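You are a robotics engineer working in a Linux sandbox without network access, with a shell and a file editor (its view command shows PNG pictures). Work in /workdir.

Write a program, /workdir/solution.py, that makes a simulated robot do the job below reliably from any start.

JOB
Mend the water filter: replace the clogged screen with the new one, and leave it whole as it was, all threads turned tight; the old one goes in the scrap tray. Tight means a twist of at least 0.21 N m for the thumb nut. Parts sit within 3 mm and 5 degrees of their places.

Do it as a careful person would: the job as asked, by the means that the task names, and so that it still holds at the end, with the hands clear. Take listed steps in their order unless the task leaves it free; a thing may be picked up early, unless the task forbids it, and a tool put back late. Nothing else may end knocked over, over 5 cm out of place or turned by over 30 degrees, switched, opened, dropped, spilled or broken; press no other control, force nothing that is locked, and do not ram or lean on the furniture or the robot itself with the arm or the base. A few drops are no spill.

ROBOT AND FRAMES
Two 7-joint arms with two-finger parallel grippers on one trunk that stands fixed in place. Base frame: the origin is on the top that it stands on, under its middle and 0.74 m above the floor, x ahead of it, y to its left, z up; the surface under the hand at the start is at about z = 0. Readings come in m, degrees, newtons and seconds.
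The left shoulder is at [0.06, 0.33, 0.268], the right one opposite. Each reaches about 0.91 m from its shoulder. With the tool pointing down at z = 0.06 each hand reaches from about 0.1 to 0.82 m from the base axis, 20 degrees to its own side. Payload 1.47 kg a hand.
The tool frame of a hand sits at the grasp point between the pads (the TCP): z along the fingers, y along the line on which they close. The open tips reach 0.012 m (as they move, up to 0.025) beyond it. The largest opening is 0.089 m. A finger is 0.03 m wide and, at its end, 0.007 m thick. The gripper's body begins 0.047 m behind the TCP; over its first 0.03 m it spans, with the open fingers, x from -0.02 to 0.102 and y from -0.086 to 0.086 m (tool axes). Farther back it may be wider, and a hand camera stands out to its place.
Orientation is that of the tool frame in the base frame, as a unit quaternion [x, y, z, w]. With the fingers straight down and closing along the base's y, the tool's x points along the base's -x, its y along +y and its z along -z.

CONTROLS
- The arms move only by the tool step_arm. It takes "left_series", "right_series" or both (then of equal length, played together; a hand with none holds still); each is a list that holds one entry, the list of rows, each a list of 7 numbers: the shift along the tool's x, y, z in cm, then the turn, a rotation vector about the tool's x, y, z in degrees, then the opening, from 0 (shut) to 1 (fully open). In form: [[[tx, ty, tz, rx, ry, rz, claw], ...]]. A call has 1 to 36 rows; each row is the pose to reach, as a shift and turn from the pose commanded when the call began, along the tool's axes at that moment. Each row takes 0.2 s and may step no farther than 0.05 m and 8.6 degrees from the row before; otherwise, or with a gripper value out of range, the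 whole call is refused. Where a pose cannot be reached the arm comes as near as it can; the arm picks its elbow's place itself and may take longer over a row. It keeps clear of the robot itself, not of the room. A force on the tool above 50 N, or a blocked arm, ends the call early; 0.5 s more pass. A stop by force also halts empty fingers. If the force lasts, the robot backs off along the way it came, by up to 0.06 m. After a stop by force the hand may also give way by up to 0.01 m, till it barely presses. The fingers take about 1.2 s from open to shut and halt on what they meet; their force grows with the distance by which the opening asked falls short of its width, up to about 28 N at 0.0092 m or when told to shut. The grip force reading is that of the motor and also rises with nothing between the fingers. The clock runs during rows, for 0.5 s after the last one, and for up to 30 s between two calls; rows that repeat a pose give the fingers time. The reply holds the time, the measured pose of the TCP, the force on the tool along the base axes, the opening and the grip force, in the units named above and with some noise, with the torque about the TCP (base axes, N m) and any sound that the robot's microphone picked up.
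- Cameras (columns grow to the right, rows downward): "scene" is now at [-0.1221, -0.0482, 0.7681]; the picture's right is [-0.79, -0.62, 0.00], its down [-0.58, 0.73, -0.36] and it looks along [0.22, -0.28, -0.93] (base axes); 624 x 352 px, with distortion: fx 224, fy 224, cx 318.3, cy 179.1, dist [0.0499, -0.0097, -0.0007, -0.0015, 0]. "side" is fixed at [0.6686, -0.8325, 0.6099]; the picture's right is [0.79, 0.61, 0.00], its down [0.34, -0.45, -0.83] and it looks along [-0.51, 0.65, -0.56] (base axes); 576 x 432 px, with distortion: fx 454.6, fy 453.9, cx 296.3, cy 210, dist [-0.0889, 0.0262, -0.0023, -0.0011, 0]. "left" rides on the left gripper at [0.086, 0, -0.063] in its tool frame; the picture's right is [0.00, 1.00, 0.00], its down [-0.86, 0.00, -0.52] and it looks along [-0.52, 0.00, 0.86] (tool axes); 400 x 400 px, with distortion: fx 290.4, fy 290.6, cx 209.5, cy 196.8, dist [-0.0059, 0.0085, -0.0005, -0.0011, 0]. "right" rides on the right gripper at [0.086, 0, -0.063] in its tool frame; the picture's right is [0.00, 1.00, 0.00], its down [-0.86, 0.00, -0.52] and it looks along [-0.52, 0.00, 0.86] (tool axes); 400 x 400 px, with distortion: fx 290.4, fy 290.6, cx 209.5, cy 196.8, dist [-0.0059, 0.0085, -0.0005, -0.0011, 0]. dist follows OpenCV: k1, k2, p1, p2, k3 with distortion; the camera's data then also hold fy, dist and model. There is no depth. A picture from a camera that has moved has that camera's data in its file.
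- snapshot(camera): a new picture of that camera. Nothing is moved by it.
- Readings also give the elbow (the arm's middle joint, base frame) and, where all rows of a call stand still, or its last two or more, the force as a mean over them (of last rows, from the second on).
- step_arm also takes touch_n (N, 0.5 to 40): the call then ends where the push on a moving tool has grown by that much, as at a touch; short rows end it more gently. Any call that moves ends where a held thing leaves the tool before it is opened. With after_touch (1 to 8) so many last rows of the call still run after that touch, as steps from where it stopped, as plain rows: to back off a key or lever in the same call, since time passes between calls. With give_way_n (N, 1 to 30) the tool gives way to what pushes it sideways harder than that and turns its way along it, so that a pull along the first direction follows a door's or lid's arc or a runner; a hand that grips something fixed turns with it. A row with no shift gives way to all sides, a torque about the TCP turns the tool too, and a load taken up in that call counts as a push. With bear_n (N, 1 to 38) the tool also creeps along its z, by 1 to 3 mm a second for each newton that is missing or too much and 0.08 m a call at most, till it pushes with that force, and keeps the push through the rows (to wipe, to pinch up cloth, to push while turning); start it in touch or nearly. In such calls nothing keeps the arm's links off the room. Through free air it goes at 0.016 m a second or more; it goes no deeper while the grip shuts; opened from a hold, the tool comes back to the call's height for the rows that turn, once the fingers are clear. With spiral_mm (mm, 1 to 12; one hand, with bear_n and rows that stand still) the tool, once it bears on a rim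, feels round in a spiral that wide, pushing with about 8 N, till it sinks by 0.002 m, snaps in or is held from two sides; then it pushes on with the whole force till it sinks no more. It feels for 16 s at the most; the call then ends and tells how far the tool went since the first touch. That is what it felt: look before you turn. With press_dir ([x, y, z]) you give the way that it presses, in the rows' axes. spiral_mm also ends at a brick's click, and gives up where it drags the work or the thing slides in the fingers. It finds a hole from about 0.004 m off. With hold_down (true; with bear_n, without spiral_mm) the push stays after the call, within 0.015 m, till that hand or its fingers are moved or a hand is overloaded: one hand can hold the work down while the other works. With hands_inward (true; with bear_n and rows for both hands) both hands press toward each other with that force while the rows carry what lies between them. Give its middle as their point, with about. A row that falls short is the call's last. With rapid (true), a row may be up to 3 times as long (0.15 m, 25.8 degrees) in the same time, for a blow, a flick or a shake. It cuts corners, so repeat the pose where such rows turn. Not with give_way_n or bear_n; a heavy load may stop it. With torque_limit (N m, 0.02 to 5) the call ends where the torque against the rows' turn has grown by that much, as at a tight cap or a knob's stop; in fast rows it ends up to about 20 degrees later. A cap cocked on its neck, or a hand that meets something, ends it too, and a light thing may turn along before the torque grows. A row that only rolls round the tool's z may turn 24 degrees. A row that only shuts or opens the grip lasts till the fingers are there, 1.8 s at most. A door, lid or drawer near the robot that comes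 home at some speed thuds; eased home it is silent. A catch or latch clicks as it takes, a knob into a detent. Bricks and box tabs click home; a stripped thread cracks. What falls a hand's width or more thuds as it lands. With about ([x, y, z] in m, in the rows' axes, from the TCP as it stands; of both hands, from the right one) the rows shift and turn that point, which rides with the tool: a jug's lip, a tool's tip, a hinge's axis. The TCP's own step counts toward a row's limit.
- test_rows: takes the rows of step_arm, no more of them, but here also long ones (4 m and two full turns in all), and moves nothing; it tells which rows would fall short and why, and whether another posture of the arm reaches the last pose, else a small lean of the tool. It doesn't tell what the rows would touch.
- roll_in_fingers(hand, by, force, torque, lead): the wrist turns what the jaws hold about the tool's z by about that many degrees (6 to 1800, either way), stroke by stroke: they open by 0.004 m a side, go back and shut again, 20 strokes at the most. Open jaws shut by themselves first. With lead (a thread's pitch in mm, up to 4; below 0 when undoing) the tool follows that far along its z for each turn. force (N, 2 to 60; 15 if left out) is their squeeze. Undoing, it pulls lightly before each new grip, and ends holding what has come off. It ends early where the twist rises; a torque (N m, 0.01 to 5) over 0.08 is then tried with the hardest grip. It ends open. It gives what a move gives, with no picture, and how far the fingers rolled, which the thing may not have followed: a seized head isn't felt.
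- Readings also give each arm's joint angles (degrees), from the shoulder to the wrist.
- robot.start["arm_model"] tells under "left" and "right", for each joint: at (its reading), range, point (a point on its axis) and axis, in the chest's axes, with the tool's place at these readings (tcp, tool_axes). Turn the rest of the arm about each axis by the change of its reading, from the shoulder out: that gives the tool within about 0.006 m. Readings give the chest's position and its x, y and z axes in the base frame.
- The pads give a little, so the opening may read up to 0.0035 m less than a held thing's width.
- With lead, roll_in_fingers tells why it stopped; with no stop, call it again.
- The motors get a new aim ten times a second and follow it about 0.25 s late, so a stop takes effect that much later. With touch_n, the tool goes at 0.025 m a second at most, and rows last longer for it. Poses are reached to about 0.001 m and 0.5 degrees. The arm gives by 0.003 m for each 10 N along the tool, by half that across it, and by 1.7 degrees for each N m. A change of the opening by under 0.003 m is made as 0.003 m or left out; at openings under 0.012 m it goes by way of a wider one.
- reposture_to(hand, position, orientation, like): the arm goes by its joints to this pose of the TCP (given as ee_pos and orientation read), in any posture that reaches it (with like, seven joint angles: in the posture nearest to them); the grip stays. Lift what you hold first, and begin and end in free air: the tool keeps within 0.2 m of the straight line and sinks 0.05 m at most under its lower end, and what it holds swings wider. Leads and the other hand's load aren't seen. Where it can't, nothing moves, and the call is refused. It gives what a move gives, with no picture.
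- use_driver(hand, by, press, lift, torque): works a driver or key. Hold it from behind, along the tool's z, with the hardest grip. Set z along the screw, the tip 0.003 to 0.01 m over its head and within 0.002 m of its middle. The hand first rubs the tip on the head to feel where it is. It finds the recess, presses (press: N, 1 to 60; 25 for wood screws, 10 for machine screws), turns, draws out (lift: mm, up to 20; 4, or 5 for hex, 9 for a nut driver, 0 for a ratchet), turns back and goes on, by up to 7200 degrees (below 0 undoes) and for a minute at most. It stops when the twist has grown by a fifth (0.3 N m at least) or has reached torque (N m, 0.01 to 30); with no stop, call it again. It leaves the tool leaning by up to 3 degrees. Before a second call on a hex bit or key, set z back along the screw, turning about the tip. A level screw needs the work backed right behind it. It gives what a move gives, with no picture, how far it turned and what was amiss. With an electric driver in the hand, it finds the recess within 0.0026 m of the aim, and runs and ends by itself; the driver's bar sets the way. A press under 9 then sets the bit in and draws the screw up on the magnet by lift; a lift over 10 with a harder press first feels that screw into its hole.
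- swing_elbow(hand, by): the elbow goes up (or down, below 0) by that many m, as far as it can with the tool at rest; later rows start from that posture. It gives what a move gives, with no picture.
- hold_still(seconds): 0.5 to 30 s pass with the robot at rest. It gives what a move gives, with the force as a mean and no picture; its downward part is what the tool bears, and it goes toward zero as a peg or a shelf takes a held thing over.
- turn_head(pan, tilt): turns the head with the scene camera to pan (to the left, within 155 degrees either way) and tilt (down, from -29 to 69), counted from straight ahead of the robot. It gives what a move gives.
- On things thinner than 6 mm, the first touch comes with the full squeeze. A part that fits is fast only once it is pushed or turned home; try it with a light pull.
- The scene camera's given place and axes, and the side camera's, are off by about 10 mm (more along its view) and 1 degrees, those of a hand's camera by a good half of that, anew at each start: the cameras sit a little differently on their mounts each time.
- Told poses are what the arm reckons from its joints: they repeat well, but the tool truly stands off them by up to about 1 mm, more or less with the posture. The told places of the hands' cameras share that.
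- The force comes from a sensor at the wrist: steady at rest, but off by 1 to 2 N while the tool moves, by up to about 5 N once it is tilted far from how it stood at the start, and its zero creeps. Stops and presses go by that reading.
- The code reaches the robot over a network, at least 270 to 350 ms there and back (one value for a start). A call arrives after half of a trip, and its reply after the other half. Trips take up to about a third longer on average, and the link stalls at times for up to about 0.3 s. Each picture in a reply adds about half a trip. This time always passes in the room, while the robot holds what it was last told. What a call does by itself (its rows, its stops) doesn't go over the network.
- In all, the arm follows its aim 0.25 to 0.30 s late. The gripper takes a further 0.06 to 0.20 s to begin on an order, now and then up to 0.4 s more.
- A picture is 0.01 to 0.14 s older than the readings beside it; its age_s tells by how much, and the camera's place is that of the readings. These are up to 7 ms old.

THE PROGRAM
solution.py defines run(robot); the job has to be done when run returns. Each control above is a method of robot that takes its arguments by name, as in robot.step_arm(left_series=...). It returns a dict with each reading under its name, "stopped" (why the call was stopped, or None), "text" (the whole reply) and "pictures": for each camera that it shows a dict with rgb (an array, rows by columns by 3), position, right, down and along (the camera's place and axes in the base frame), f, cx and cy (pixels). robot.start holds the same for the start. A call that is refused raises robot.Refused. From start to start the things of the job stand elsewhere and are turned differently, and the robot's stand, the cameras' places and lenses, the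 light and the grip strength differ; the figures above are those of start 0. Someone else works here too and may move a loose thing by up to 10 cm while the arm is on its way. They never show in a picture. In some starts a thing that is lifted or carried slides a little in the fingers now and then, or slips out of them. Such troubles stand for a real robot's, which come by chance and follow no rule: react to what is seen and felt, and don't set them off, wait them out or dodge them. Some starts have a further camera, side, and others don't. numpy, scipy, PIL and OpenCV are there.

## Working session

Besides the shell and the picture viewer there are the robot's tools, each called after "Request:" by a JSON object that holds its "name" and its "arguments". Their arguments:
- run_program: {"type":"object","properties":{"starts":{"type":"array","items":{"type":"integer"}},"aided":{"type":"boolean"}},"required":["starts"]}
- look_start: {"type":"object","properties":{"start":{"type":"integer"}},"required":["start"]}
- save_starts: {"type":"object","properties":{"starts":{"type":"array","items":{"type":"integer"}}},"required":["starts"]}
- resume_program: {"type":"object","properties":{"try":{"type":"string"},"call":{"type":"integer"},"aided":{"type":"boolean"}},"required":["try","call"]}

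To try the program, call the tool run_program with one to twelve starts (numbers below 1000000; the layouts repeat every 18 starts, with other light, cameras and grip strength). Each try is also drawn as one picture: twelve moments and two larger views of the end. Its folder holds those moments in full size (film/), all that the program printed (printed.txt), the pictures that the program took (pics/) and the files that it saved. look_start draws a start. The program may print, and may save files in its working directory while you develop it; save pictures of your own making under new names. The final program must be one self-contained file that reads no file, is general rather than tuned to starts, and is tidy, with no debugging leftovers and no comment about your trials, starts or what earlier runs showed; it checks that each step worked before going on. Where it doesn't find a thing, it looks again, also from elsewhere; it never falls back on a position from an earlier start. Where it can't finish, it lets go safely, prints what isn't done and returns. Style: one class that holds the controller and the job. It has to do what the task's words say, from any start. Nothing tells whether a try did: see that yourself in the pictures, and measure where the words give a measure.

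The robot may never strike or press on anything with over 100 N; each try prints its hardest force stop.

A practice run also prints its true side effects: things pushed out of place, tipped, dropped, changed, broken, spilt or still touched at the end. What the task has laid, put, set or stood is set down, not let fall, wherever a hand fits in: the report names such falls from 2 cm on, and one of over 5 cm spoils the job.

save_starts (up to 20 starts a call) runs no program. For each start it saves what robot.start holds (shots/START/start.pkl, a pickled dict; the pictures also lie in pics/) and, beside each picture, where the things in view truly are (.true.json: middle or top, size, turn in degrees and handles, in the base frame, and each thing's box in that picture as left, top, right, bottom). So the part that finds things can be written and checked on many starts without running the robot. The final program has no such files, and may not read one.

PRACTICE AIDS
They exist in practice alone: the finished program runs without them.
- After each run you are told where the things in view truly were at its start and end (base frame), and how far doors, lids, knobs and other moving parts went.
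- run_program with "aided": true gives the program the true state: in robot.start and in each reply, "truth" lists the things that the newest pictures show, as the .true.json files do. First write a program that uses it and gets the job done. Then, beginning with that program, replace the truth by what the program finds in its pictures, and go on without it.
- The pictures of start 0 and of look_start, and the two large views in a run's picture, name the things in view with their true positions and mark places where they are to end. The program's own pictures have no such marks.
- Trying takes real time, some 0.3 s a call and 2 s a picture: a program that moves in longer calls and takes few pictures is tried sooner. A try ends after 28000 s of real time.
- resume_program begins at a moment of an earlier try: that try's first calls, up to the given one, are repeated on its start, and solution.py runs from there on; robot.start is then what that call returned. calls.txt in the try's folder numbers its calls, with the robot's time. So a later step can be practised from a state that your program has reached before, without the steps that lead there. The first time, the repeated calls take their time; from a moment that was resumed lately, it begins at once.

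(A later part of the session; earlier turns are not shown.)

```bash
cd /workdir; cat shots/2/pics/000_scene.true.json; cat > truth.py <<'E'
import json,glob,pickle
def truth(i):
    d={}
    for f in glob.glob(f'shots/{i}/pics/*.true.json'):
        for t in json.load(open(f))['things']:
            if 'centre' in t: d[t['name']]=t
            elif t['name'] not in d: d[t['name']]=dict(t,centre=t['top'],foot_top_z=[0,0])
    return d
def start(i): return pickle.load(open(f'shots/{i}/start.pkl','rb'))
E
python3 -c "
from truth import *
for i in range(18):
    d=truth(i); s=start(i)
    print(i,'nut',d['thumb nut']['centre'],d['thumb nut']['yaw'],'new',d['new screen']['centre'][:2],'tray',d['scrap tray']['centre'][:2],d['scrap tray']['yaw'],'leaf',d['leaflet']['centre'][:2],d['leaflet']['yaw'],'L',s['left_ee_pos'],'R',s['right_ee_pos'],s['head pan, tilt'], s['pictures']['scene']['position'])
for n in truth(0):
    print(n,set((tuple(truth(i)[n]['size']),tuple(truth(i)[n]['foot_top_z'])) for i in range(18) if n in truth(i)))
print(set(n for i in range(18) for n in truth(i)))
for i in range(18):
    s=start(i); print(i,s['chest position'],s['arm_model']['left']['point'][0],[(c,p['f'],p['cx'],p['cy'],p['rgb'].shape[:2]) for c,p in s['pictures'].items() if c!='side'])
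"
```

```text
{"time_s": 0.0, "things": [{"name": "new screen", "centre": [0.095, 0.086, 0.031], "size": [0.036, 0.036, 0.062], "yaw": -38.0, "tilt": 0, "foot_top_z": [0.0, 0.062], "box": [222, 230, 243, 247]}, {"name": "filter bowl", "centre": [0.205, 0.065, 0.083], "size": [0.055, 0.055, 0.07], "yaw": -90.0, "tilt": 0, "foot_top_z": [0.048, 0.118], "box": [200, 181, 229, 209]}, {"name": "thumb nut", "centre": [0.205, 0.065, 0.128], "size": [0.033, 0.033, 0.02], "yaw": -90.0, "tilt": 0, "foot_top_z": [0.118, 0.137], "box": [200, 182, 216, 196]}, {"name": "clogged screen", "centre": [0.205, 0.065, 0.079], "size": [0.036, 0.036, 0.062], "yaw": -90.0, "tilt": 0, "foot_top_z": [0.048, 0.11], "box": [204, 185, 226, 206]}, {"name": "scrap tray", "top": [0.117, -0.168, 0.004], "size": [0.116, 0.116], "yaw": -111.0}, {"name": "leaflet", "centre": [0.545, 0.022, 0.133], "size": [0.42, 0.193, 0.265], "yaw": -95.0, "tilt": 0, "foot_top_z": [0.0, 0.265], "box": [32, -6, 260, 164]}]}0 nut [0.24, -0.233, 0.128] -45.0 new [0.248, -0.092] tray [0.441, -0.352] -61.0 leaf [0.364, 0.064] -35.0 L [0.3174, -0.0443, 0.3919] R [0.3863, -0.4984, 0.413] [-51.8, 68.8] [-0.1221 -0.0482  0.7681]
1 nut [0.205, 0.165, 0.128] -90.0 new [0.082, 0.121] tray [0.177, -0.018] -82.0 leaf [0.486, 0.127] -79.0 L [0.3318, 0.4666, 0.363] R [0.3167, 0.0439, 0.3759] [15.1, 68.4] [-0.1003  0.0162  0.7685]
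2 nut [0.205, 0.065, 0.128] -90.0 new [0.095, 0.086] tray [0.117, -0.168] -111.0 leaf [0.545, 0.022] -95.0 L [0.3399, 0.1943, 0.4158] R [0.3855, -0.0704, 0.3756] [-34.4, 68.8] [-0.1094 -0.0346  0.7681]
3 nut [0.205, 0.065, 0.128] -90.0 new [0.181, 0.216] tray [0.233, -0.144] -55.0 leaf [0.54, 0.099] -79.0 L [0.429, 0.4021, 0.3352] R [0.3875, -0.056, 0.4237] [-2.1, 67.0] [-0.0959 -0.0023  0.7701]
4 nut [0.24, -0.163, 0.128] -45.0 new [0.091, -0.066] tray [0.443, -0.311] -32.0 leaf [0.462, 0.018] -38.0 L [0.3912, -0.0218, 0.3662] R [0.3719, -0.4014, 0.3409] [-31.3, 63.8] [-0.1012 -0.0357  0.7737]
5 nut [0.262, 0.184, 0.128] -135.0 new [0.403, 0.366] tray [0.068, 0.133] -142.0 leaf [0.504, 0.105] -151.0 L [0.4035, 0.4544, 0.3215] R [0.3914, 0.0075, 0.3858] [21.1, 66.1] [-0.0988  0.0235  0.7711]
6 nut [0.205, 0.065, 0.128] -90.0 new [0.364, 0.168] tray [0.254, -0.144] -69.0 leaf [0.51, -0.035] -90.0 L [0.4074, 0.2195, 0.3247] R [0.3763, -0.1081, 0.3775] [-5.9, 64.1] [-0.092  -0.007   0.7734]
7 nut [0.24, -0.233, 0.128] -45.0 new [0.101, -0.056] tray [0.299, -0.415] -4.0 leaf [0.333, 0.043] -29.0 L [0.4634, -0.0045, 0.3255] R [0.2914, -0.4477, 0.4145] [-41.1, 61.4] [-0.1056 -0.0474  0.7766]
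8 nut [0.205, 0.065, 0.128] -90.0 new [0.087, 0.029] tray [0.153, -0.113] -65.0 leaf [0.522, -0.048] -109.0 L [0.3328, 0.2066, 0.3895] R [0.3741, -0.1164, 0.3584] [-4.8, 70.2] [-0.1011 -0.0049  0.7666]
9 nut [0.24, -0.163, 0.128] -45.0 new [0.11, -0.077] tray [0.39, -0.346] -16.0 leaf [0.485, -0.053] -34.0 L [0.3914, -0.0016, 0.4118] R [0.3143, -0.4591, 0.4216] [-30.0, 62.6] [-0.0989 -0.0353  0.7752]
10 nut [0.191, 0.113, 0.128] -135.0 new [0.267, 0.262] tray [0.13, -0.101] -143.0 leaf [0.411, 0.06] -128.0 L [0.3488, 0.3687, 0.4147] R [0.386, 0.0665, 0.3622] [8.1, 69.4] [-0.1003  0.0084  0.7674]
11 nut [0.24, -0.163, 0.128] -45.0 new [0.147, 0.02] tray [0.308, -0.372] -76.0 leaf [0.479, 0.009] -32.0 L [0.3908, -0.0164, 0.4035] R [0.3946, -0.5084, 0.3452] [-23.1, 64.0] [-0.0969 -0.0269  0.7736]
12 nut [0.24, -0.163, 0.128] -45.0 new [0.35, -0.129] tray [0.301, -0.323] -67.0 leaf [0.485, 0.045] -53.0 L [0.3188, -0.0342, 0.3796] R [0.4042, -0.4174, 0.4097] [-55.0, 63.0] [-0.1199 -0.0574  0.7748]
13 nut [0.24, -0.233, 0.128] -45.0 new [0.217, 0.003] tray [0.271, -0.409] -11.0 leaf [0.469, 0.022] -37.0 L [0.387, -0.0589, 0.2937] R [0.4458, -0.493, 0.4075] [-48.6, 68.8] [-0.1194 -0.046   0.7681]
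14 nut [0.24, -0.163, 0.128] -45.0 new [0.174, 0.017] tray [0.378, -0.293] -72.0 leaf [0.456, -0.067] -47.0 L [0.3163, -0.0512, 0.3815] R [0.3993, -0.4132, 0.3809] [-22.9, 63.0] [-0.0956 -0.0272  0.7747]
15 nut [0.205, 0.065, 0.128] -90.0 new [0.095, 0.15] tray [0.198, -0.194] -92.0 leaf [0.496, 0.118] -75.0 L [0.3413, 0.1919, 0.3666] R [0.3713, -0.1234, 0.3614] [-20.1, 71.1] [-0.1058 -0.0199  0.7657]
16 nut [0.205, 0.065, 0.128] -90.0 new [0.309, 0.258] tray [0.175, -0.141] -61.0 leaf [0.525, 0.117] -77.0 L [0.3256, 0.2178, 0.3987] R [0.388, -0.0529, 0.3567] [11.9, 66.3] [-0.0963  0.0135  0.7708]
17 nut [0.205, 0.065, 0.128] -90.0 new [0.064, 0.089] tray [0.146, -0.096] -113.0 leaf [0.526, 0.147] -82.0 L [0.376, 0.2707, 0.3259] R [0.5184, -0.0833, 0.3509] [-11.9, 63.3] [-0.0919 -0.0143  0.7744]
new screen {((0.036, 0.036, 0.062), (0.0, 0.062))}
filter bowl {((0.055, 0.055, 0.07), (0.048, 0.118))}
thumb nut {((0.033, 0.033, 0.02), (0.118, 0.137))}
clogged screen {((0.036, 0.036, 0.062), (0.048, 0.11))}
scrap tray {((0.116, 0.116), (0, 0)), ((0.13, 0.13, 0.03), (0.0, 0.03))}
leaflet {((0.42, 0.193, 0.265), (0.0, 0.265))}
{'leaflet', 'filter bowl', 'thumb nut', 'clogged screen', 'scrap tray', 'new screen'}
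0 [0.0001, -0.0, 0.2679] [0.06, 0.33, 0.0] [('scene', 224.0, 318.3, 179.1, (352, 624)), ('right', 290.4, 209.5, 196.8, (400, 400)), ('left', 290.4, 209.5, 196.8, (400, 400))]
1 [-0.0001, -0.0003, 0.2679] [0.06, 0.33, 0.0] [('scene', 229.4, 318.3, 179.1, (352, 624)), ('right', 290.4, 209.5, 196.8, (400, 400)), ('left', 290.4, 209.5, 196.8, (400, 400))]
2 [-0.0001, 0.0001, 0.268] [0.06, 0.33, 0.0] [('scene', 272.9, 318.3, 179.1, (352, 624)), ('right', 290.4, 209.5, 196.8, (400, 400)), ('left', 290.4, 209.5, 196.8, (400, 400))]
3 [-0.0001, 0.0002, 0.2679] [0.06, 0.33, 0.0] [('scene', 261.8, 318.3, 179.1, (352, 624)), ('right', 290.4, 209.5, 196.8, (400, 400)), ('left', 290.4, 209.5, 196.8, (400, 400))]
4 [0.0002, 0.0, 0.2679] [0.06, 0.33, 0.0] [('scene', 278.1, 318.3, 179.1, (352, 624)), ('right', 290.4, 209.5, 196.8, (400, 400)), ('left', 290.4, 209.5, 196.8, (400, 400))]
5 [-0.0001, 0.0001, 0.268] [0.06, 0.33, 0.0] [('scene', 230.3, 318.3, 179.1, (352, 624)), ('right', 290.4, 209.5, 196.8, (400, 400)), ('left', 290.4, 209.5, 196.8, (400, 400))]
6 [-0.0, -0.0001, 0.268] [0.06, 0.33, 0.0] [('scene', 225.4, 318.3, 179.1, (352, 624)), ('right', 290.4, 209.5, 196.8, (400, 400)), ('left', 290.4, 209.5, 196.8, (400, 400))]
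7 [-0.0, -0.0001, 0.268] [0.06, 0.33, 0.0] [('scene', 270.2, 318.3, 179.1, (352, 624)), ('right', 290.4, 209.5, 196.8, (400, 400)), ('left', 290.4, 209.5, 196.8, (400, 400))]
8 [-0.0001, -0.0, 0.2682] [0.06, 0.33, 0.0] [('scene', 279.3, 318.3, 179.1, (352, 624)), ('right', 290.4, 209.5, 196.8, (400, 400)), ('left', 290.4, 209.5, 196.8, (400, 400))]
9 [0.0001, -0.0, 0.268] [0.06, 0.33, 0.0] [('scene', 237.1, 318.3, 179.1, (352, 624)), ('right', 290.4, 209.5, 196.8, (400, 400)), ('left', 290.4, 209.5, 196.8, (400, 400))]
10 [-0.0, 0.0, 0.268] [0.06, 0.33, 0.0] [('scene', 217.9, 318.3, 179.1, (352, 624)), ('right', 290.4, 209.5, 196.8, (400, 400)), ('left', 290.4, 209.5, 196.8, (400, 400))]
11 [-0.0, -0.0001, 0.2681] [0.06, 0.33, 0.0] [('scene', 264.1, 318.3, 179.1, (352, 624)), ('right', 290.4, 209.5, 196.8, (400, 400)), ('left', 290.4, 209.5, 196.8, (400, 400))]
12 [-0.0, -0.0002, 0.268] [0.06, 0.33, 0.0] [('scene', 238.9, 318.3, 179.1, (352, 624)), ('right', 290.4, 209.5, 196.8, (400, 400)), ('left', 290.4, 209.5, 196.8, (400, 400))]
13 [0.0001, -0.0001, 0.268] [0.06, 0.33, 0.0] [('scene', 251.7, 318.3, 179.1, (352, 624)), ('right', 290.4, 209.5, 196.8, (400, 400)), ('left', 290.4, 209.5, 196.8, (400, 400))]
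14 [0.0, 0.0001, 0.268] [0.06, 0.33, 0.0] [('scene', 290.2, 318.3, 179.1, (352, 624)), ('right', 290.4, 209.5, 196.8, (400, 400)), ('left', 290.4, 209.5, 196.8, (400, 400))]
15 [-0.0, 0.0001, 0.2681] [0.06, 0.33, 0.0] [('scene', 281.9, 318.3, 179.1, (352, 624)), ('right', 290.4, 209.5, 196.8, (400, 400)), ('left', 290.4, 209.5, 196.8, (400, 400))]
16 [-0.0001, 0.0, 0.2681] [0.06, 0.33, 0.0] [('scene', 294.0, 318.3, 179.1, (352, 624)), ('right', 290.4, 209.5, 196.8, (400, 400)), ('left', 290.4, 209.5, 196.8, (400, 400))]
17 [0.0, -0.0001, 0.268] [0.06, 0.33, 0.0] [('scene', 238.5, 318.3, 179.1, (352, 624)), ('right', 290.4, 209.5, 196.8, (400, 400)), ('left', 290.4, 209.5, 196.8, (400, 400))]
```

```bash
cd /workdir; python3 -c "
import cv2,numpy as np
ims=[]
for i in (0,1,2,3,6,8,15,16):
  for cam in ('left','right'):
    im=cv2.imread(f'shots/{i}/pics/000_{cam}.png'); cv2.putText(im,f'{i}{cam[0]}',(5,25),0,0.9,(0,255,0),2); ims.append(im)
cv2.imwrite('/tmp/m.png',np.vstack([np.hstack(ims[r*4:r*4+4]) for r in range(4)]))
im=cv2.imread('shots/6/pics/000_side.png')[60:330,70:340]
cv2.imwrite('/tmp/m2.png',cv2.resize(im,None,fx=4,fy=4,interpolation=cv2.INTER_CUBIC))
"
```

```text
(no output)
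```

View /tmp/m.png

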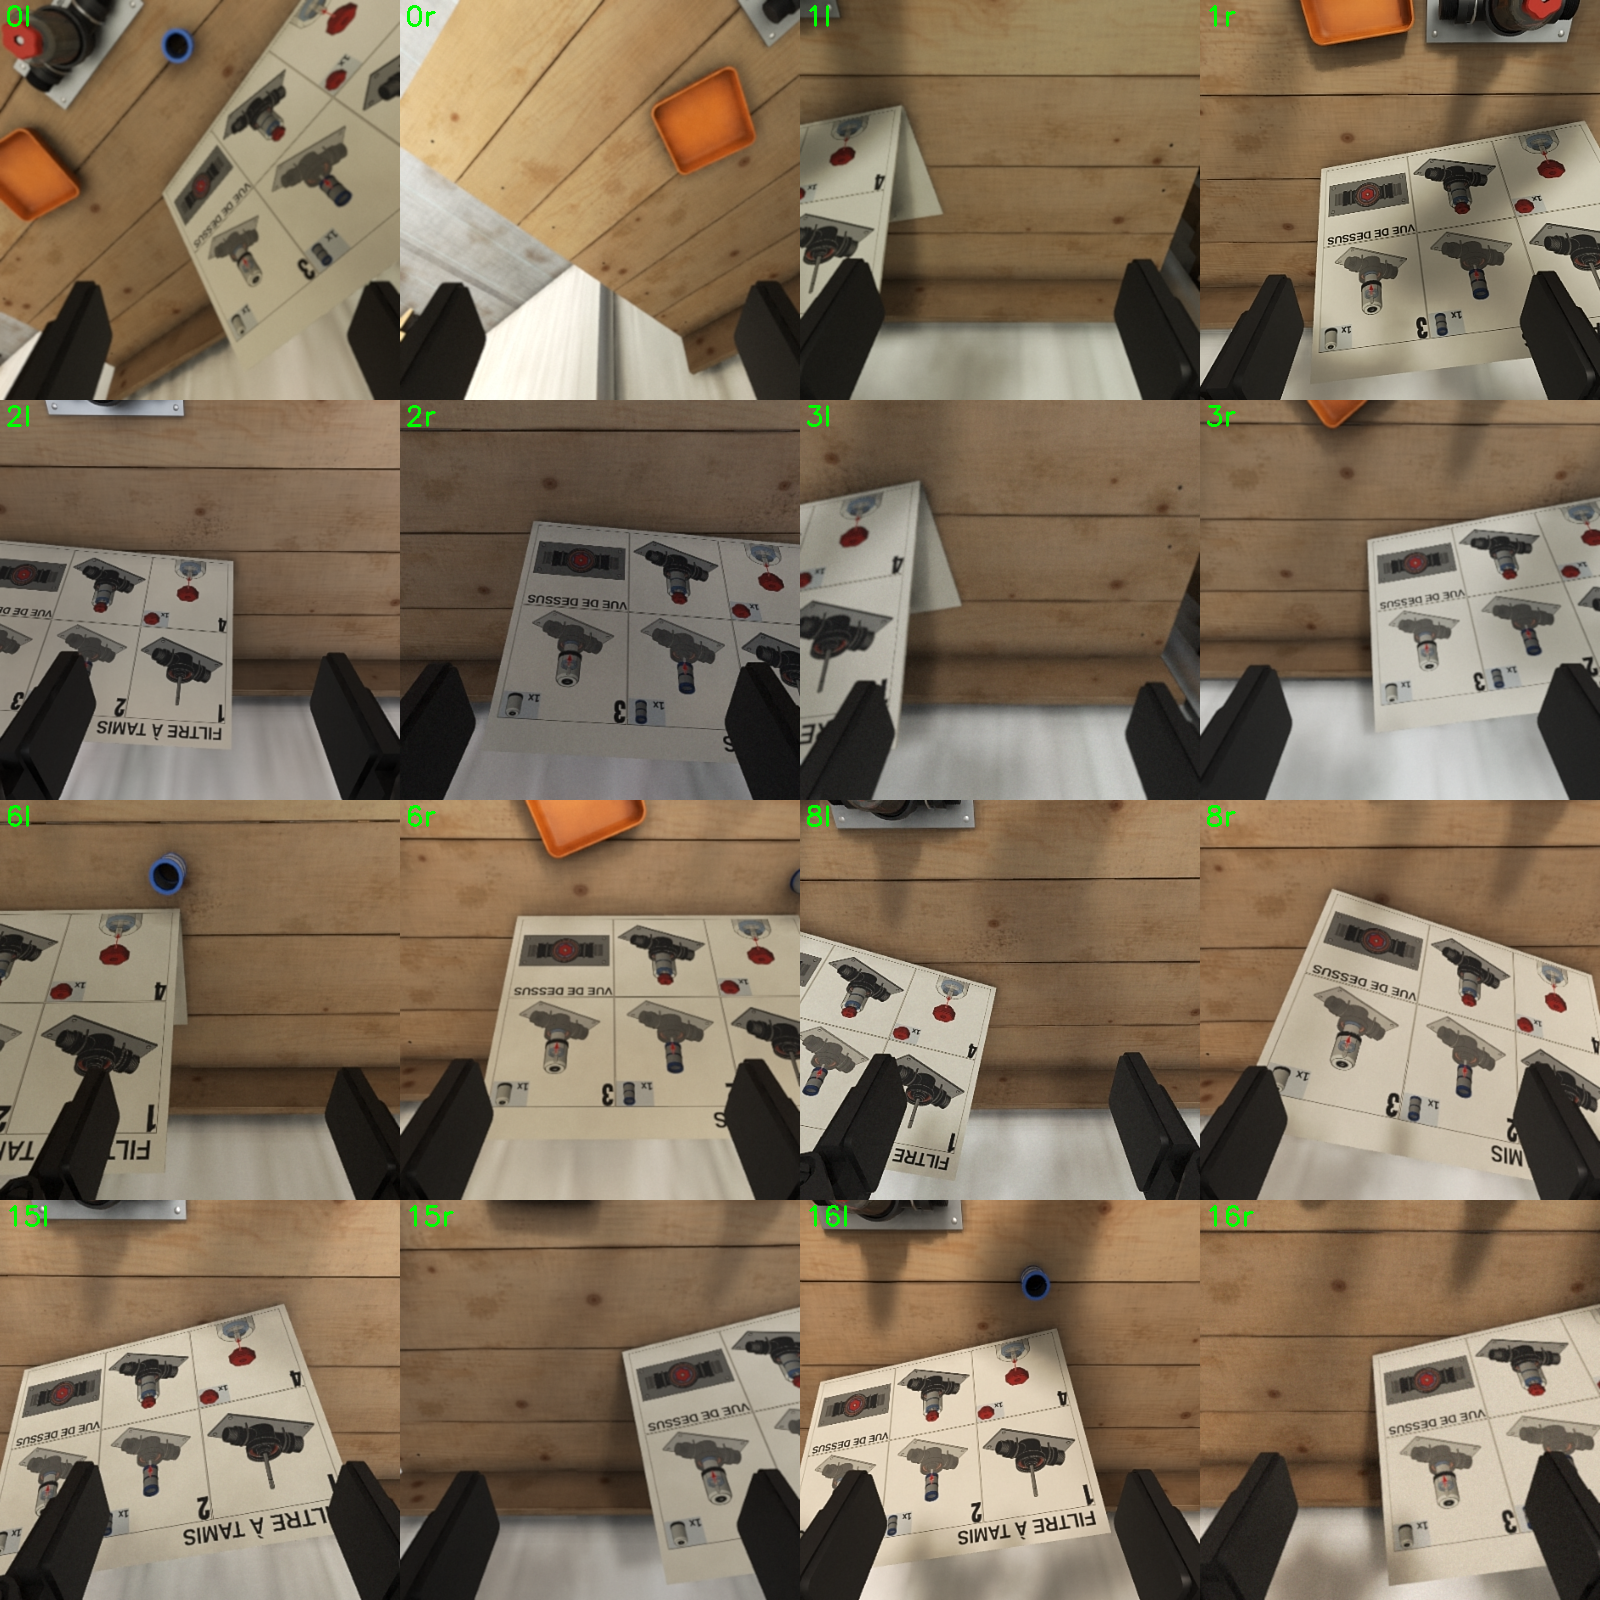

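```bash
mkdir -p /workdir/dev; cd /workdir; cat > dev/lib.py <<'E'
import numpy as np, cv2, pickle, time
from scipy.spatial.transform import Rotation as Rot

SH={'left':np.array([0.06,0.33]),'right':np.array([0.06,-0.33])}
def wrap(a): return (a+180)%360-180
def down(yaw):
    c,s=np.cos(np.radians(yaw)),np.sin(np.radians(yaw))
    return np.array([[c,s,0],[s,-c,0],[0,0,-1.]])
def bearing(h,p): d=np.array(p[:2])-SH[h]; return np.degrees(np.arctan2(d[1],d[0]))
class Dev:
    def __init__(s,robot):
        s.r=robot; s.last=robot.start; s.claw={h:min(1,s.last[h+'_gripper_width']/0.0889) for h in SH}; s.shots=[]
        for h in SH:
            if s.last[h+'_grasp_force']>8: s.claw[h]=0
    def pos(s,h): return np.array(s.last[h+'_ee_pos'])
    def rot(s,h): return Rot.from_quat(s.last[h+'_orientation']).as_matrix()
    def yaw(s,h): R=s.rot(h); return np.degrees(np.arctan2(R[1,0]+R[0,1],R[0,0]-R[1,1]))
    def take(s,r,tag='',h=None):
        s.last={**s.last,**r}
        if h: s.show(tag,h)
        return r
    def show(s,tag,h):
        r=s.last
        print(tag,'t',r['clock'],r[h+'_ee_pos'],'yaw %.1f'%s.yaw(h),'z',np.round(s.rot(h)[:,2],3),'F',r[h+'_wrist_force'],'T',r[h+'_torque'],'w',r[h+'_gripper_width'],r[h+'_grasp_force'],'j7',r[h+'_joint angles'][6],r['stopped'],list(r.get('pictures',{})))
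    def rows(s,h,p,R,step=0.04,turn=8.0,claw=None,unwind=True):
        p0,R0=s.pos(h),s.rot(h); p=np.array(p,float)
        y0=s.yaw(h); y1=np.degrees(np.arctan2(R[1,0]+R[0,1],R[0,0]-R[1,1]))
        j7=s.last[h+'_joint angles'][6]*(1 if h=='left' else -1)
        b0,b1=bearing(h,p0),bearing(h,p)
        rel0=j7+wrap(y0-b0-j7); dy=(b1+wrap(y1-b1))-(b0+rel0)
        t0=Rot.from_matrix(down(y0).T@R0).as_rotvec(); t1=Rot.from_matrix(down(y1).T@R).as_rotvec()
        n=max(1,int(np.ceil(max(np.linalg.norm(p-p0)/step,(abs(dy)+np.degrees(np.linalg.norm(t1-t0)))/turn))))
        return [(p0+(p-p0)*k/n, down(y0+dy*k/n)@Rot.from_rotvec(t0+(t1-t0)*k/n).as_matrix()) for k in range(1,n+1)]
    def rel(s,h,poses,claw=None):
        p0,R0=s.pos(h),s.rot(h)
        c=s.claw[h] if claw is None else claw
        return [[*map(float,R0.T@(p-p0)*100),*map(float,Rot.from_matrix(R0.T@R).as_rotvec(degrees=True)),float(c)] for p,R in poses]
    def go(s,h,p,R=None,step=0.04,claw=None,tag='go',hold=0,**kw):
        if R is None: R=s.rot(h)
        elif np.isscalar(R): R=down(R)
        if claw is not None: s.claw[h]=claw
        ps=s.rows(h,p,R,step); ps+=ps[-1:]*hold
        for i in range(0,len(ps),36):
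            r=s.take(s.r.step_arm(**{h+'_series':[s.rel(h,ps[i:i+36])]},**kw),tag,h)
            if r['stopped']: break
        return r
    def grip(s,h,c,n=1,**kw):
        s.claw[h]=c
        return s.take(s.r.step_arm(**{h+'_series':[[[0,0,0,0,0,0,c]]*n]},**kw),'grip',h)
    def snap(s,cam,name):
        r=s.r.snapshot(camera=cam); pic=r['pictures'][cam]
        s.last={**s.last,**r}
        cv2.imwrite(name+'.png',pic['rgb'][:,:,::-1])
        pickle.dump({k:v for k,v in s.last.items() if k!='arm_model'},open(name+'.pkl','wb'))
        return r
    def truth(s):
        return {t['name']:t for t in s.last.get('truth',[])}
E
cat > dev/e1.py <<'E'
def run(robot):
    d=Dev(robot); h='left'
    print(robot.start['truth'])
    N=np.array([0.205,0.065])
    r=d.go('right',[0.33,-0.4,0.4],-30); print(r['text']); print(r.keys())
    d.go(h,[*N,0.33],-60)
    r=d.snap(h,'a33'); print(r['text']); print(r.keys())
    for z in (0.25,0.17):
        for y in (-60,30,120,-150):
            d.go(h,[*N,z],y); d.snap(h,f'a{int(z*100)}_{y}')
    d.go(h,[*N,0.17],-60)
    d.go('right',[0.26,-0.15,0.25],105)
    R=down(105)@Rot.from_euler('y',75,degrees=True).as_matrix()
    d.go('right',[0.24,-0.08,0.09],R)
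    d.go(h,[*N,0.25],90)
    d.snap('right','side1')
    d.snap('side','side2')
    d.go(h,[*N,0.13],90,claw=0.6)
    d.snap('right','side3'); d.snap(h,'atnut')
    d.grip(h,0)
    r=d.take(robot.hold_still(seconds=0.5),'still',h); print(r['text'])
    d.snap(h,'gripnut')
E
cat dev/lib.py dev/e1.py > solution.py
```

```text
(no output)
```

Request:
{"name": "run_program", "arguments": {"starts": [6], "aided": true}}

```text
start 6: the program ran to its end; ended at 69 s after 31 calls; force stops 0; side effects: filter bowl is still touched; picture: runs/002_start6/film.png
truly, at the start (base frame, m): new screen middle [0.364, 0.168, 0.031], turned -67.0 degrees; filter bowl middle [0.205, 0.065, 0.083], turned -90.0 degrees; thumb nut middle [0.205, 0.065, 0.128], turned -90.0 degrees; clogged screen middle [0.205, 0.065, 0.079], turned -90.0 degrees; scrap tray top [0.254, -0.144, 0.004], turned -69.0 degrees; leaflet middle [0.51, -0.035, 0.133], turned -90.0 degrees; scrap tray middle [0.254, -0.144, 0.015], turned -69.0 degrees
truly, at the end (base frame, m): new screen middle [0.364, 0.168, 0.031], turned -67.0 degrees; filter bowl middle [0.205, 0.065, 0.083], turned -90.0 degrees; thumb nut middle [0.205, 0.065, 0.128], turned -90.0 degrees; clogged screen middle [0.205, 0.065, 0.079], turned -90.0 degrees; scrap tray middle [0.254, -0.144, 0.015], turned -69.0 degrees; leaflet middle [0.51, -0.035, 0.133], turned -90.0 degrees
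.2493] yaw -149.4 z [-0.001  0.002 -1.   ] F [-0.2, 0.1, -0.2] T [-0.02, -0.04, 0.01] w 0.0889 0.1 j7 -81.4 None []
go t 31.2 [0.2054, 0.0653, 0.1698] yaw -60.3 z [ 0.006  0.003 -1.   ] F [-0.2, 0.1, -0.1] T [-0.02, -0.04, 0.0] w 0.0889 0.1 j7 -1.0 None []
go t 34.9 [0.2048, 0.0651, 0.1702] yaw 30.0 z [-0.006 -0.002 -1.   ] F [-0.2, 0.4, -0.2] T [-0.05, -0.03, 0.01] w 0.0889 0.0 j7 79.9 None []
go t 43.1 [0.2048, 0.0645, 0.1701] yaw 119.9 z [ 0.002 -0.001 -1.   ] F [-0.2, 0.5, -0.5] T [-0.06, -0.04, 0.0] w 0.0889 0.1 j7 -163.4 None []
go t 46.8 [0.2053, 0.0649, 0.17] yaw -149.7 z [-0.001  0.002 -1.   ] F [0.1, 0.1, -0.2] T [-0.02, 0.0, 0.0] w 0.0889 0.1 j7 -82.8 None []
go t 50.5 [0.2044, 0.0649, 0.1704] yaw -60.1 z [-0.004 -0.002 -1.   ] F [-0.1, 0.2, -0.4] T [-0.04, -0.02, 0.0] w 0.0889 0.0 j7 -1.6 None []
go t 54.8 [0.2607, -0.15, 0.2491] yaw 105.2 z [-0.    -0.007 -1.   ] F [0.4, 0.0, 0.0] T [0.01, 0.06, -0.01] w 0.0889 0.1 j7 -62.4 None []
go t 57.6 [0.24, -0.0794, 0.0902] yaw 104.8 z [-0.246  0.936 -0.252] F [0.1, -0.2, -0.2] T [0.11, 0.06, 0.0] w 0.0889 0.1 j7 -147.4 None []
go t 62.2 [0.2053, 0.0654, 0.2502] yaw 90.1 z [ 0.006  0.    -1.   ] F [0.0, 0.4, -0.3] T [-0.06, -0.01, -0.01] w 0.0889 0.1 j7 131.7 None []
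go t 64.8 [0.2045, 0.0649, 0.1294] yaw 89.8 z [ 0.001  0.004 -1.   ] F [-0.2, 0.6, -0.3] T [-0.09, -0.04, 0.01] w 0.0526 0.1 j7 131.5 None []
grip t 67.2 [0.2048, 0.065, 0.1299] yaw 89.8 z [ 0.001  0.001 -1.   ] F [1.5, 0.7, 0.5] T [-0.05, -0.01, 0.04] w 0.0519 28.6 j7 131.5 None []
still t 68.6 [0.2048, 0.065, 0.1299] yaw 89.8 z [ 0.001  0.001 -1.   ] F [1.9, 0.6, 0.6] T [-0.07, 0.0, 0.01] w 0.0519 28.0 j7 131.5 None []
clock: 68.6
left_ee_pos: [0.2048, 0.065, 0.1299]
left_orientation: [0.708, 0.706, 0.001, 0.0]
left_wrist_force: [1.9, 0.6, 0.6]
left_mean force: [1.74, 0.58, 0.43]
left_torque: [-0.07, 0.0, 0.01]
left_gripper_width: 0.0519
left_grasp_force: 28.0
left_joint angles: [22.7, -31.6, 40.0, 157.3, 25.5, 50.8, 131.5]
left_elbow: [-0.0629, 0.345, 0.5387]
right_ee_pos: [0.2398, -0.0797, 0.09]
right_orientation: [0.483, 0.629, 0.372, -0.482]
right_wrist_force: [0.5, 0.1, 0.0]
right_mean force: [0.47, -0.11, -0.11]
right_torque: [0.07, 0.07, 0.07]
right_gripper_width: 0.0889
right_grasp_force: 0.1
right_joint angles: [100.1, -52.9, -103.7, 167.3, 43.7, 30.2, -147.2]
right_elbow: [0.1529, -0.5579, 0.4349]
chest position: [-0.0, -0.0001, 0.268]
chest axes: [[1.0, 0.0, 0.0], [0.0, 1.0, 0.0], [0.0, 0.0, 1.0]]
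head pan, tilt: [-5.9, 64.1]
```

```bash
cd /workdir; ls runs/002_start6 runs/002_start6/pics; cut -c1-600 runs/002_start6/printed.txt | grep -v '^left_\|^right_\|^chest' | head -12; cat > mont.py <<'E'
import sys,cv2,numpy as np,os
cols=int(sys.argv[1]); sc=float(sys.argv[2]); fs=sys.argv[3:]
ims=[]
for f in fs:
    im=cv2.imread(f); im=cv2.resize(im,None,fx=sc,fy=sc,interpolation=cv2.INTER_CUBIC if sc>1 else cv2.INTER_AREA)
    cv2.putText(im,os.path.basename(f)[:-4],(5,18),0,0.55,(0,255,0),1); ims.append(im)
H=max(i.shape[0] for i in ims); W=max(i.shape[1] for i in ims)
out=np.zeros((H*((len(ims)+cols-1)//cols),W*cols,3),np.uint8)
for k,im in enumerate(ims): out[k//cols*H:k//cols*H+im.shape[0],k%cols*W:k%cols*W+im.shape[1]]=im
cv2.imwrite('/tmp/m.png',out)
E
cd runs/002_start6; python3 ../../mont.py 4 1 a33.png a25*.png a17*.png side1.png side3.png atnut.png
```

```text
runs/002_start6:
a17_-150.pkl
a17_-150.png
a17_-60.pkl
a17_-60.png
a17_120.pkl
a17_120.png
a17_30.pkl
a17_30.png
a25_-150.pkl
a25_-150.png
a25_-60.pkl
a25_-60.png
a25_120.pkl
a25_120.png
a25_30.pkl
a25_30.png
a33.pkl
a33.png
atnut.pkl
atnut.png
calls.txt
film
film.png
gripnut.pkl
gripnut.png
pics
printed.txt
side1.pkl
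side1.png
side2.pkl
side2.png
side3.pkl
side3.png
solution.py

runs/002_start6/pics:
000_left.json
000_left.png
000_right.json
000_right.png
000_scene.json
000_scene.png
000_side.json
000_side.png
004_left.json
004_left.png
007_left.json
007_left.png
009_left.json
009_left.png
012_left.json
012_left.png
014_left.json
014_left.png
017_left.json
017_left.png
019_left.json
019_left.png
022_left.json
022_left.png
024_left.json
024_left.png
031_right.json
031_right.png
032_side.json
032_side.png
035_right.json
035_right.png
036_left.json
036_left.png
040_left.json
040_left.png
[{'name': 'new screen', 'centre': [0.364, 0.168, 0.031], 'size': [0.036, 0.036, 0.062], 'yaw': -67.0, 'tilt': 0, 'foot_top_z': [0.0, 0.062]}, {'name': 'filter bowl', 'centre': [0.205, 0.065, 0.083], 'size': [0.055, 0.055, 0.07], 'yaw': -90.0, 'tilt': 0, 'foot_top_z': [0.048, 0.118]}, {'name': 'thumb nut', 'centre': [0.205, 0.065, 0.128], 'size': [0.033, 0.033, 0.02], 'yaw': -90.0, 'tilt': 0, 'foot_top_z': [0.118, 0.137]}, {'name': 'clogged screen', 'centre': [0.205, 0.065, 0.079], 'size': [0.036, 0.036, 0.062], 'yaw': -90.0, 'tilt': 0, 'foot_top_z': [0.048, 0.11]}, {'name': 'scrap tray', 'top'
go t 6.1 [0.3295, -0.4003, 0.4003] yaw -30.1 z [ 0.001  0.004 -1.   ] F [0.0, 0.3, -0.1] T [-0.05, 0.01, 0.0] w 0.0889 0.0 j7 19.5 None []
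clock: 6.1
right joints allow a turn about the tool's z of: [250.0, -280.0]
head pan, tilt: [-5.9, 64.1]
dict_keys(['stopped', 'text', 'clock', 'left_ee_pos', 'left_orientation', 'left_wrist_force', 'left_torque', 'left_gripper_width', 'left_grasp_force', 'left_joint angles', 'left_elbow', 'right_ee_pos', 'right_orientation', 'right_wrist_force', 'right_torque', 'right_gripper_width', 'right_grasp_force', 'right_joint angles', 'right_elbow', "right joints allow a turn about the tool's z of", 'chest position', 'chest axes', 'head pan, tilt', 'truth', 'pictures'])
go t 10.1 [0.2047, 0.0643, 0.33] yaw -59.7 z [ 0.002 -0.001 -1.   ] F [-0.2, -0.2, 0.0] T [0.01, -0.03, 0.01] w 0.0889 0.0 j7 -1.2 None []
taken
dict_keys(['stopped', 'text', 'taken', 'truth', 'pictures'])
go t 12.0 [0.2054, 0.0661, 0.2499] yaw -60.4 z [-0.003  0.002 -1.   ] F [-0.2, 0.2, -0.4] T [-0.03, -0.02, 0.01] w 0.0889 0.0 j7 -2.4 None []
go t 15.7 [0.2052, 0.0641, 0.25] yaw 30.4 z [ 0.001 -0.002 -1.   ] F [-0.5, 0.3, -0.4] T [-0.04, -0.07, 0.01] w 0.0889 0.1 j7 78.2 None []
go t 23.8 [0.205, 0.0654, 0.2507] yaw 119.6 z [-0.001 -0.002 -1.   ] F [-0.2, 0.2, -0.3] T [-0.03, -0.04, 0.01] w 0.0889 0.0 j7 -161.1 None []
```

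View /tmp/m.png

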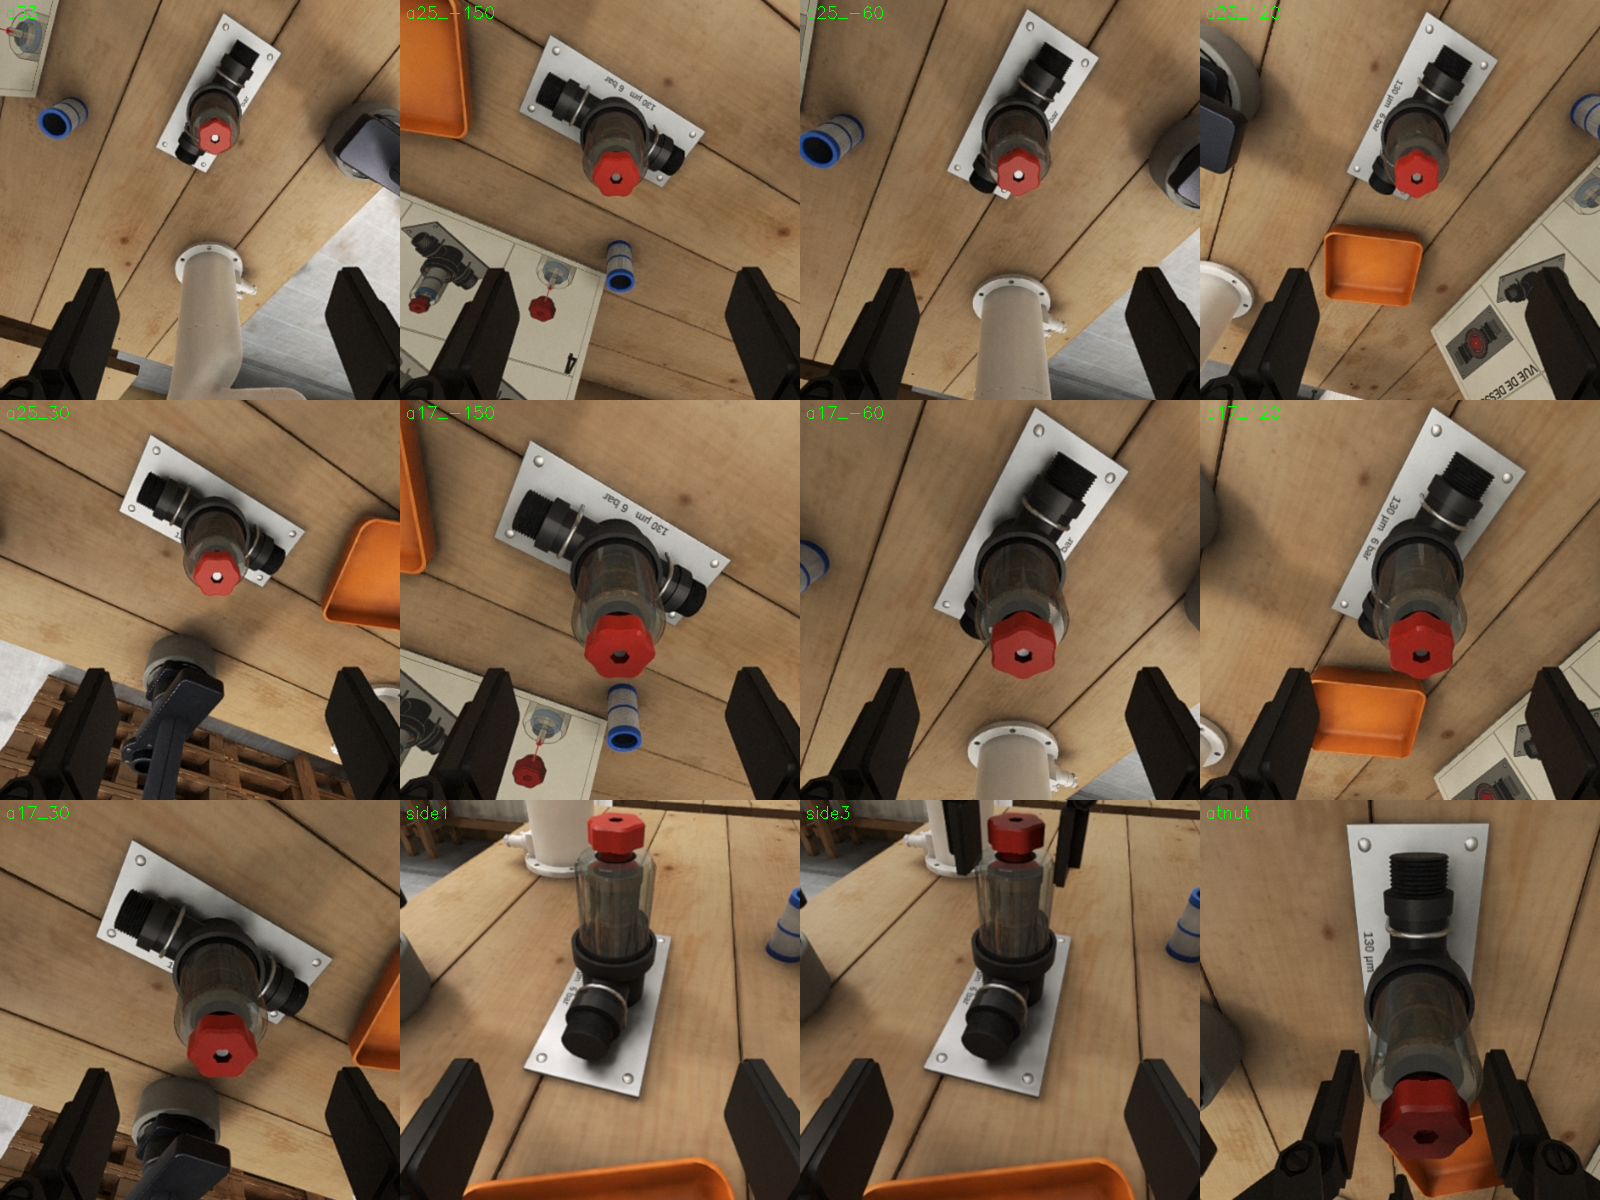

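```bash
cd /workdir; sed -i "s/hold=0,/hold=3,/" dev/lib.py; cat > dev/e2.py <<'E'
def extra(r):
    print('   >>',[l for l in r['text'].split('\n') if not l.startswith(('left_','right_','chest','head','clock'))],[k for k in r if not k.startswith(('left_','right_','chest','head','clock'))])
def run(robot):
    d=Dev(robot); h='left'
    N=np.array([0.205,0.065])
    d.go('right',[0.26,-0.2,0.38],105)
    R=down(105)@Rot.from_euler('y',105,degrees=True).as_matrix()
    d.go('right',[0.24,-0.07,0.10],R)
    d.go(h,[*N,0.33],0)
    d.snap('right','s0')
    d.go(h,[*N,0.146],0,claw=0.55)
    d.snap('right','s1'); d.snap(h,'h1')
    d.grip(h,0)
    d.snap('right','s2'); d.snap(h,'h2')
    for k in range(3):
        r=d.take(robot.roll_in_fingers(hand=h,by=-1800,force=25,lead=-1.25,torque=1.0),'roll',h); extra(r)
        d.snap('right',f's3_{k}'); d.snap(h,f'h3_{k}'); print(d.truth()['thumb nut'])
        if r[h+'_grasp_force']>8: break
E
cat dev/lib.py dev/e2.py > solution.py
```

```text
(no output)
```

Request:
{"name": "run_program", "arguments": {"starts": [6], "aided": true}}

```text
start 6: the program ran to its end; ended at 217 s after 19 calls; force stops 0; side effects: filter nut is still touched; picture: runs/003_start6/film.png
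truly, at the start (base frame, m): new screen middle [0.364, 0.168, 0.031], turned -67.0 degrees; filter bowl middle [0.205, 0.065, 0.083], turned -90.0 degrees; thumb nut middle [0.205, 0.065, 0.128], turned -90.0 degrees; clogged screen middle [0.205, 0.065, 0.079], turned -90.0 degrees; scrap tray top [0.254, -0.144, 0.004], turned -69.0 degrees; leaflet middle [0.51, -0.035, 0.133], turned -90.0 degrees; scrap tray middle [0.254, -0.144, 0.015], turned -69.0 degrees
truly, at the end (base frame, m): new screen middle [0.364, 0.168, 0.031], turned -67.0 degrees; filter bowl middle [0.205, 0.065, 0.083], turned -90.0 degrees; thumb nut middle [0.205, 0.065, 0.14], turned 50.0 degrees; clogged screen middle [0.205, 0.065, 0.079], turned -90.0 degrees; scrap tray top [0.251, -0.141, 0.004], turned -69.0 degrees; scrap tray middle [0.251, -0.141, 0.015], turned -69.0 degrees; leaflet middle [0.51, -0.035, 0.133], turned -90.0 degrees
go t 3.3 [0.2602, -0.2005, 0.3799] yaw 105.2 z [ 0.001  0.002 -1.   ] F [0.2, 0.1, 0.0] T [-0.02, 0.02, 0.0] w 0.0889 0.2 j7 -71.7 None []
go t 7.5 [0.238, -0.0685, 0.1013] yaw 105.4 z [-0.257  0.939  0.228] F [1.2, 1.2, 9.3] T [-1.12, -0.31, 0.18] w 0.0889 0.1 j7 -165.8 None []
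go t 13.6 [0.2051, 0.0652, 0.3295] yaw -0.2 z [ 0.002 -0.004 -1.   ] F [-0.1, 0.1, -0.4] T [-0.02, -0.01, 0.01] w 0.0889 0.1 j7 51.9 None []
go t 16.4 [0.2039, 0.0664, 0.1469] yaw 0.2 z [-0.004  0.004 -1.   ] F [-0.4, 0.2, -0.3] T [-0.04, -0.05, 0.0] w 0.0488 0.1 j7 51.7 None []
grip t 19.0 [0.2043, 0.0648, 0.1473] yaw 0.2 z [-0.002 -0.    -1.   ] F [-0.1, -4.8, -0.2] T [-0.04, 0.01, 0.01] w 0.0328 27.9 j7 51.8 None []
roll t 88.7 [0.2058, 0.0641, 0.1503] yaw 140.4 z [-0.01  -0.011 -1.   ] F [-0.3, 0.3, -0.5] T [-0.05, -0.05, 0.01] w 0.0488 0.1 j7 169.0 None []
   >> ['fingers rolled: -860.0', 'strokes: 6'] ['stopped', 'text', 'fingers rolled', 'strokes', 'truth', 'pictures']
{'name': 'thumb nut', 'centre': [0.205, 0.065, 0.131], 'size': [0.033, 0.033, 0.02], 'yaw': 50.0, 'tilt': 0, 'foot_top_z': [0.121, 0.14]}
roll t 153.8 [0.2046, 0.0647, 0.1531] yaw 140.4 z [ 0.008 -0.003 -1.   ] F [-0.3, 0.2, -0.1] T [-0.04, -0.06, 0.0] w 0.0488 0.1 j7 168.8 None []
   >> ['fingers rolled: -720.0', 'strokes: 5'] ['stopped', 'text', 'fingers rolled', 'strokes', 'truth', 'pictures']
{'name': 'thumb nut', 'centre': [0.205, 0.065, 0.133], 'size': [0.033, 0.033, 0.02], 'yaw': 50.0, 'tilt': 0, 'foot_top_z': [0.123, 0.143]}
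roll t 216.4 [0.2049, 0.065, 0.1606] yaw 140.2 z [ 0.003  0.003 -1.   ] F [0.0, 0.1, -0.4] T [-0.03, 0.0, 0.01] w 0.0328 28.0 j7 168.4 it has come off its thread and is still held []
   >> ['fingers rolled: -720.0', 'strokes: 5', 'stopped: it has come off its thread and is still held'] ['stopped', 'text', 'fingers rolled', 'strokes', 'truth', 'pictures']
{'name': 'thumb nut', 'centre': [0.205, 0.065, 0.14], 'size': [0.033, 0.033, 0.02], 'yaw': 50.0, 'tilt': 1, 'foot_top_z': [0.13, 0.15]}
```

```bash
cd /workdir/runs/003_start6; python3 ../../mont.py 4 1 s0.png s2.png s3_0.png s3_2.png h1.png h2.png h3_0.png h3_2.png; cat calls.txt | cut -c1-150
```

```text
1 3.3 s step_arm
2 7.5 s step_arm
3 13.6 s step_arm
4 13.9 s snapshot
5 16.4 s step_arm
6 16.7 s snapshot
7 17.2 s snapshot
8 19.0 s step_arm
9 19.3 s snapshot
10 19.7 s snapshot
11 88.7 s roll_in_fingers
12 89.0 s snapshot
13 89.4 s snapshot
14 153.8 s roll_in_fingers
15 154.1 s snapshot
16 154.6 s snapshot
17 216.4 s roll_in_fingers
18 216.7 s snapshot
19 217.2 s snapshot
```

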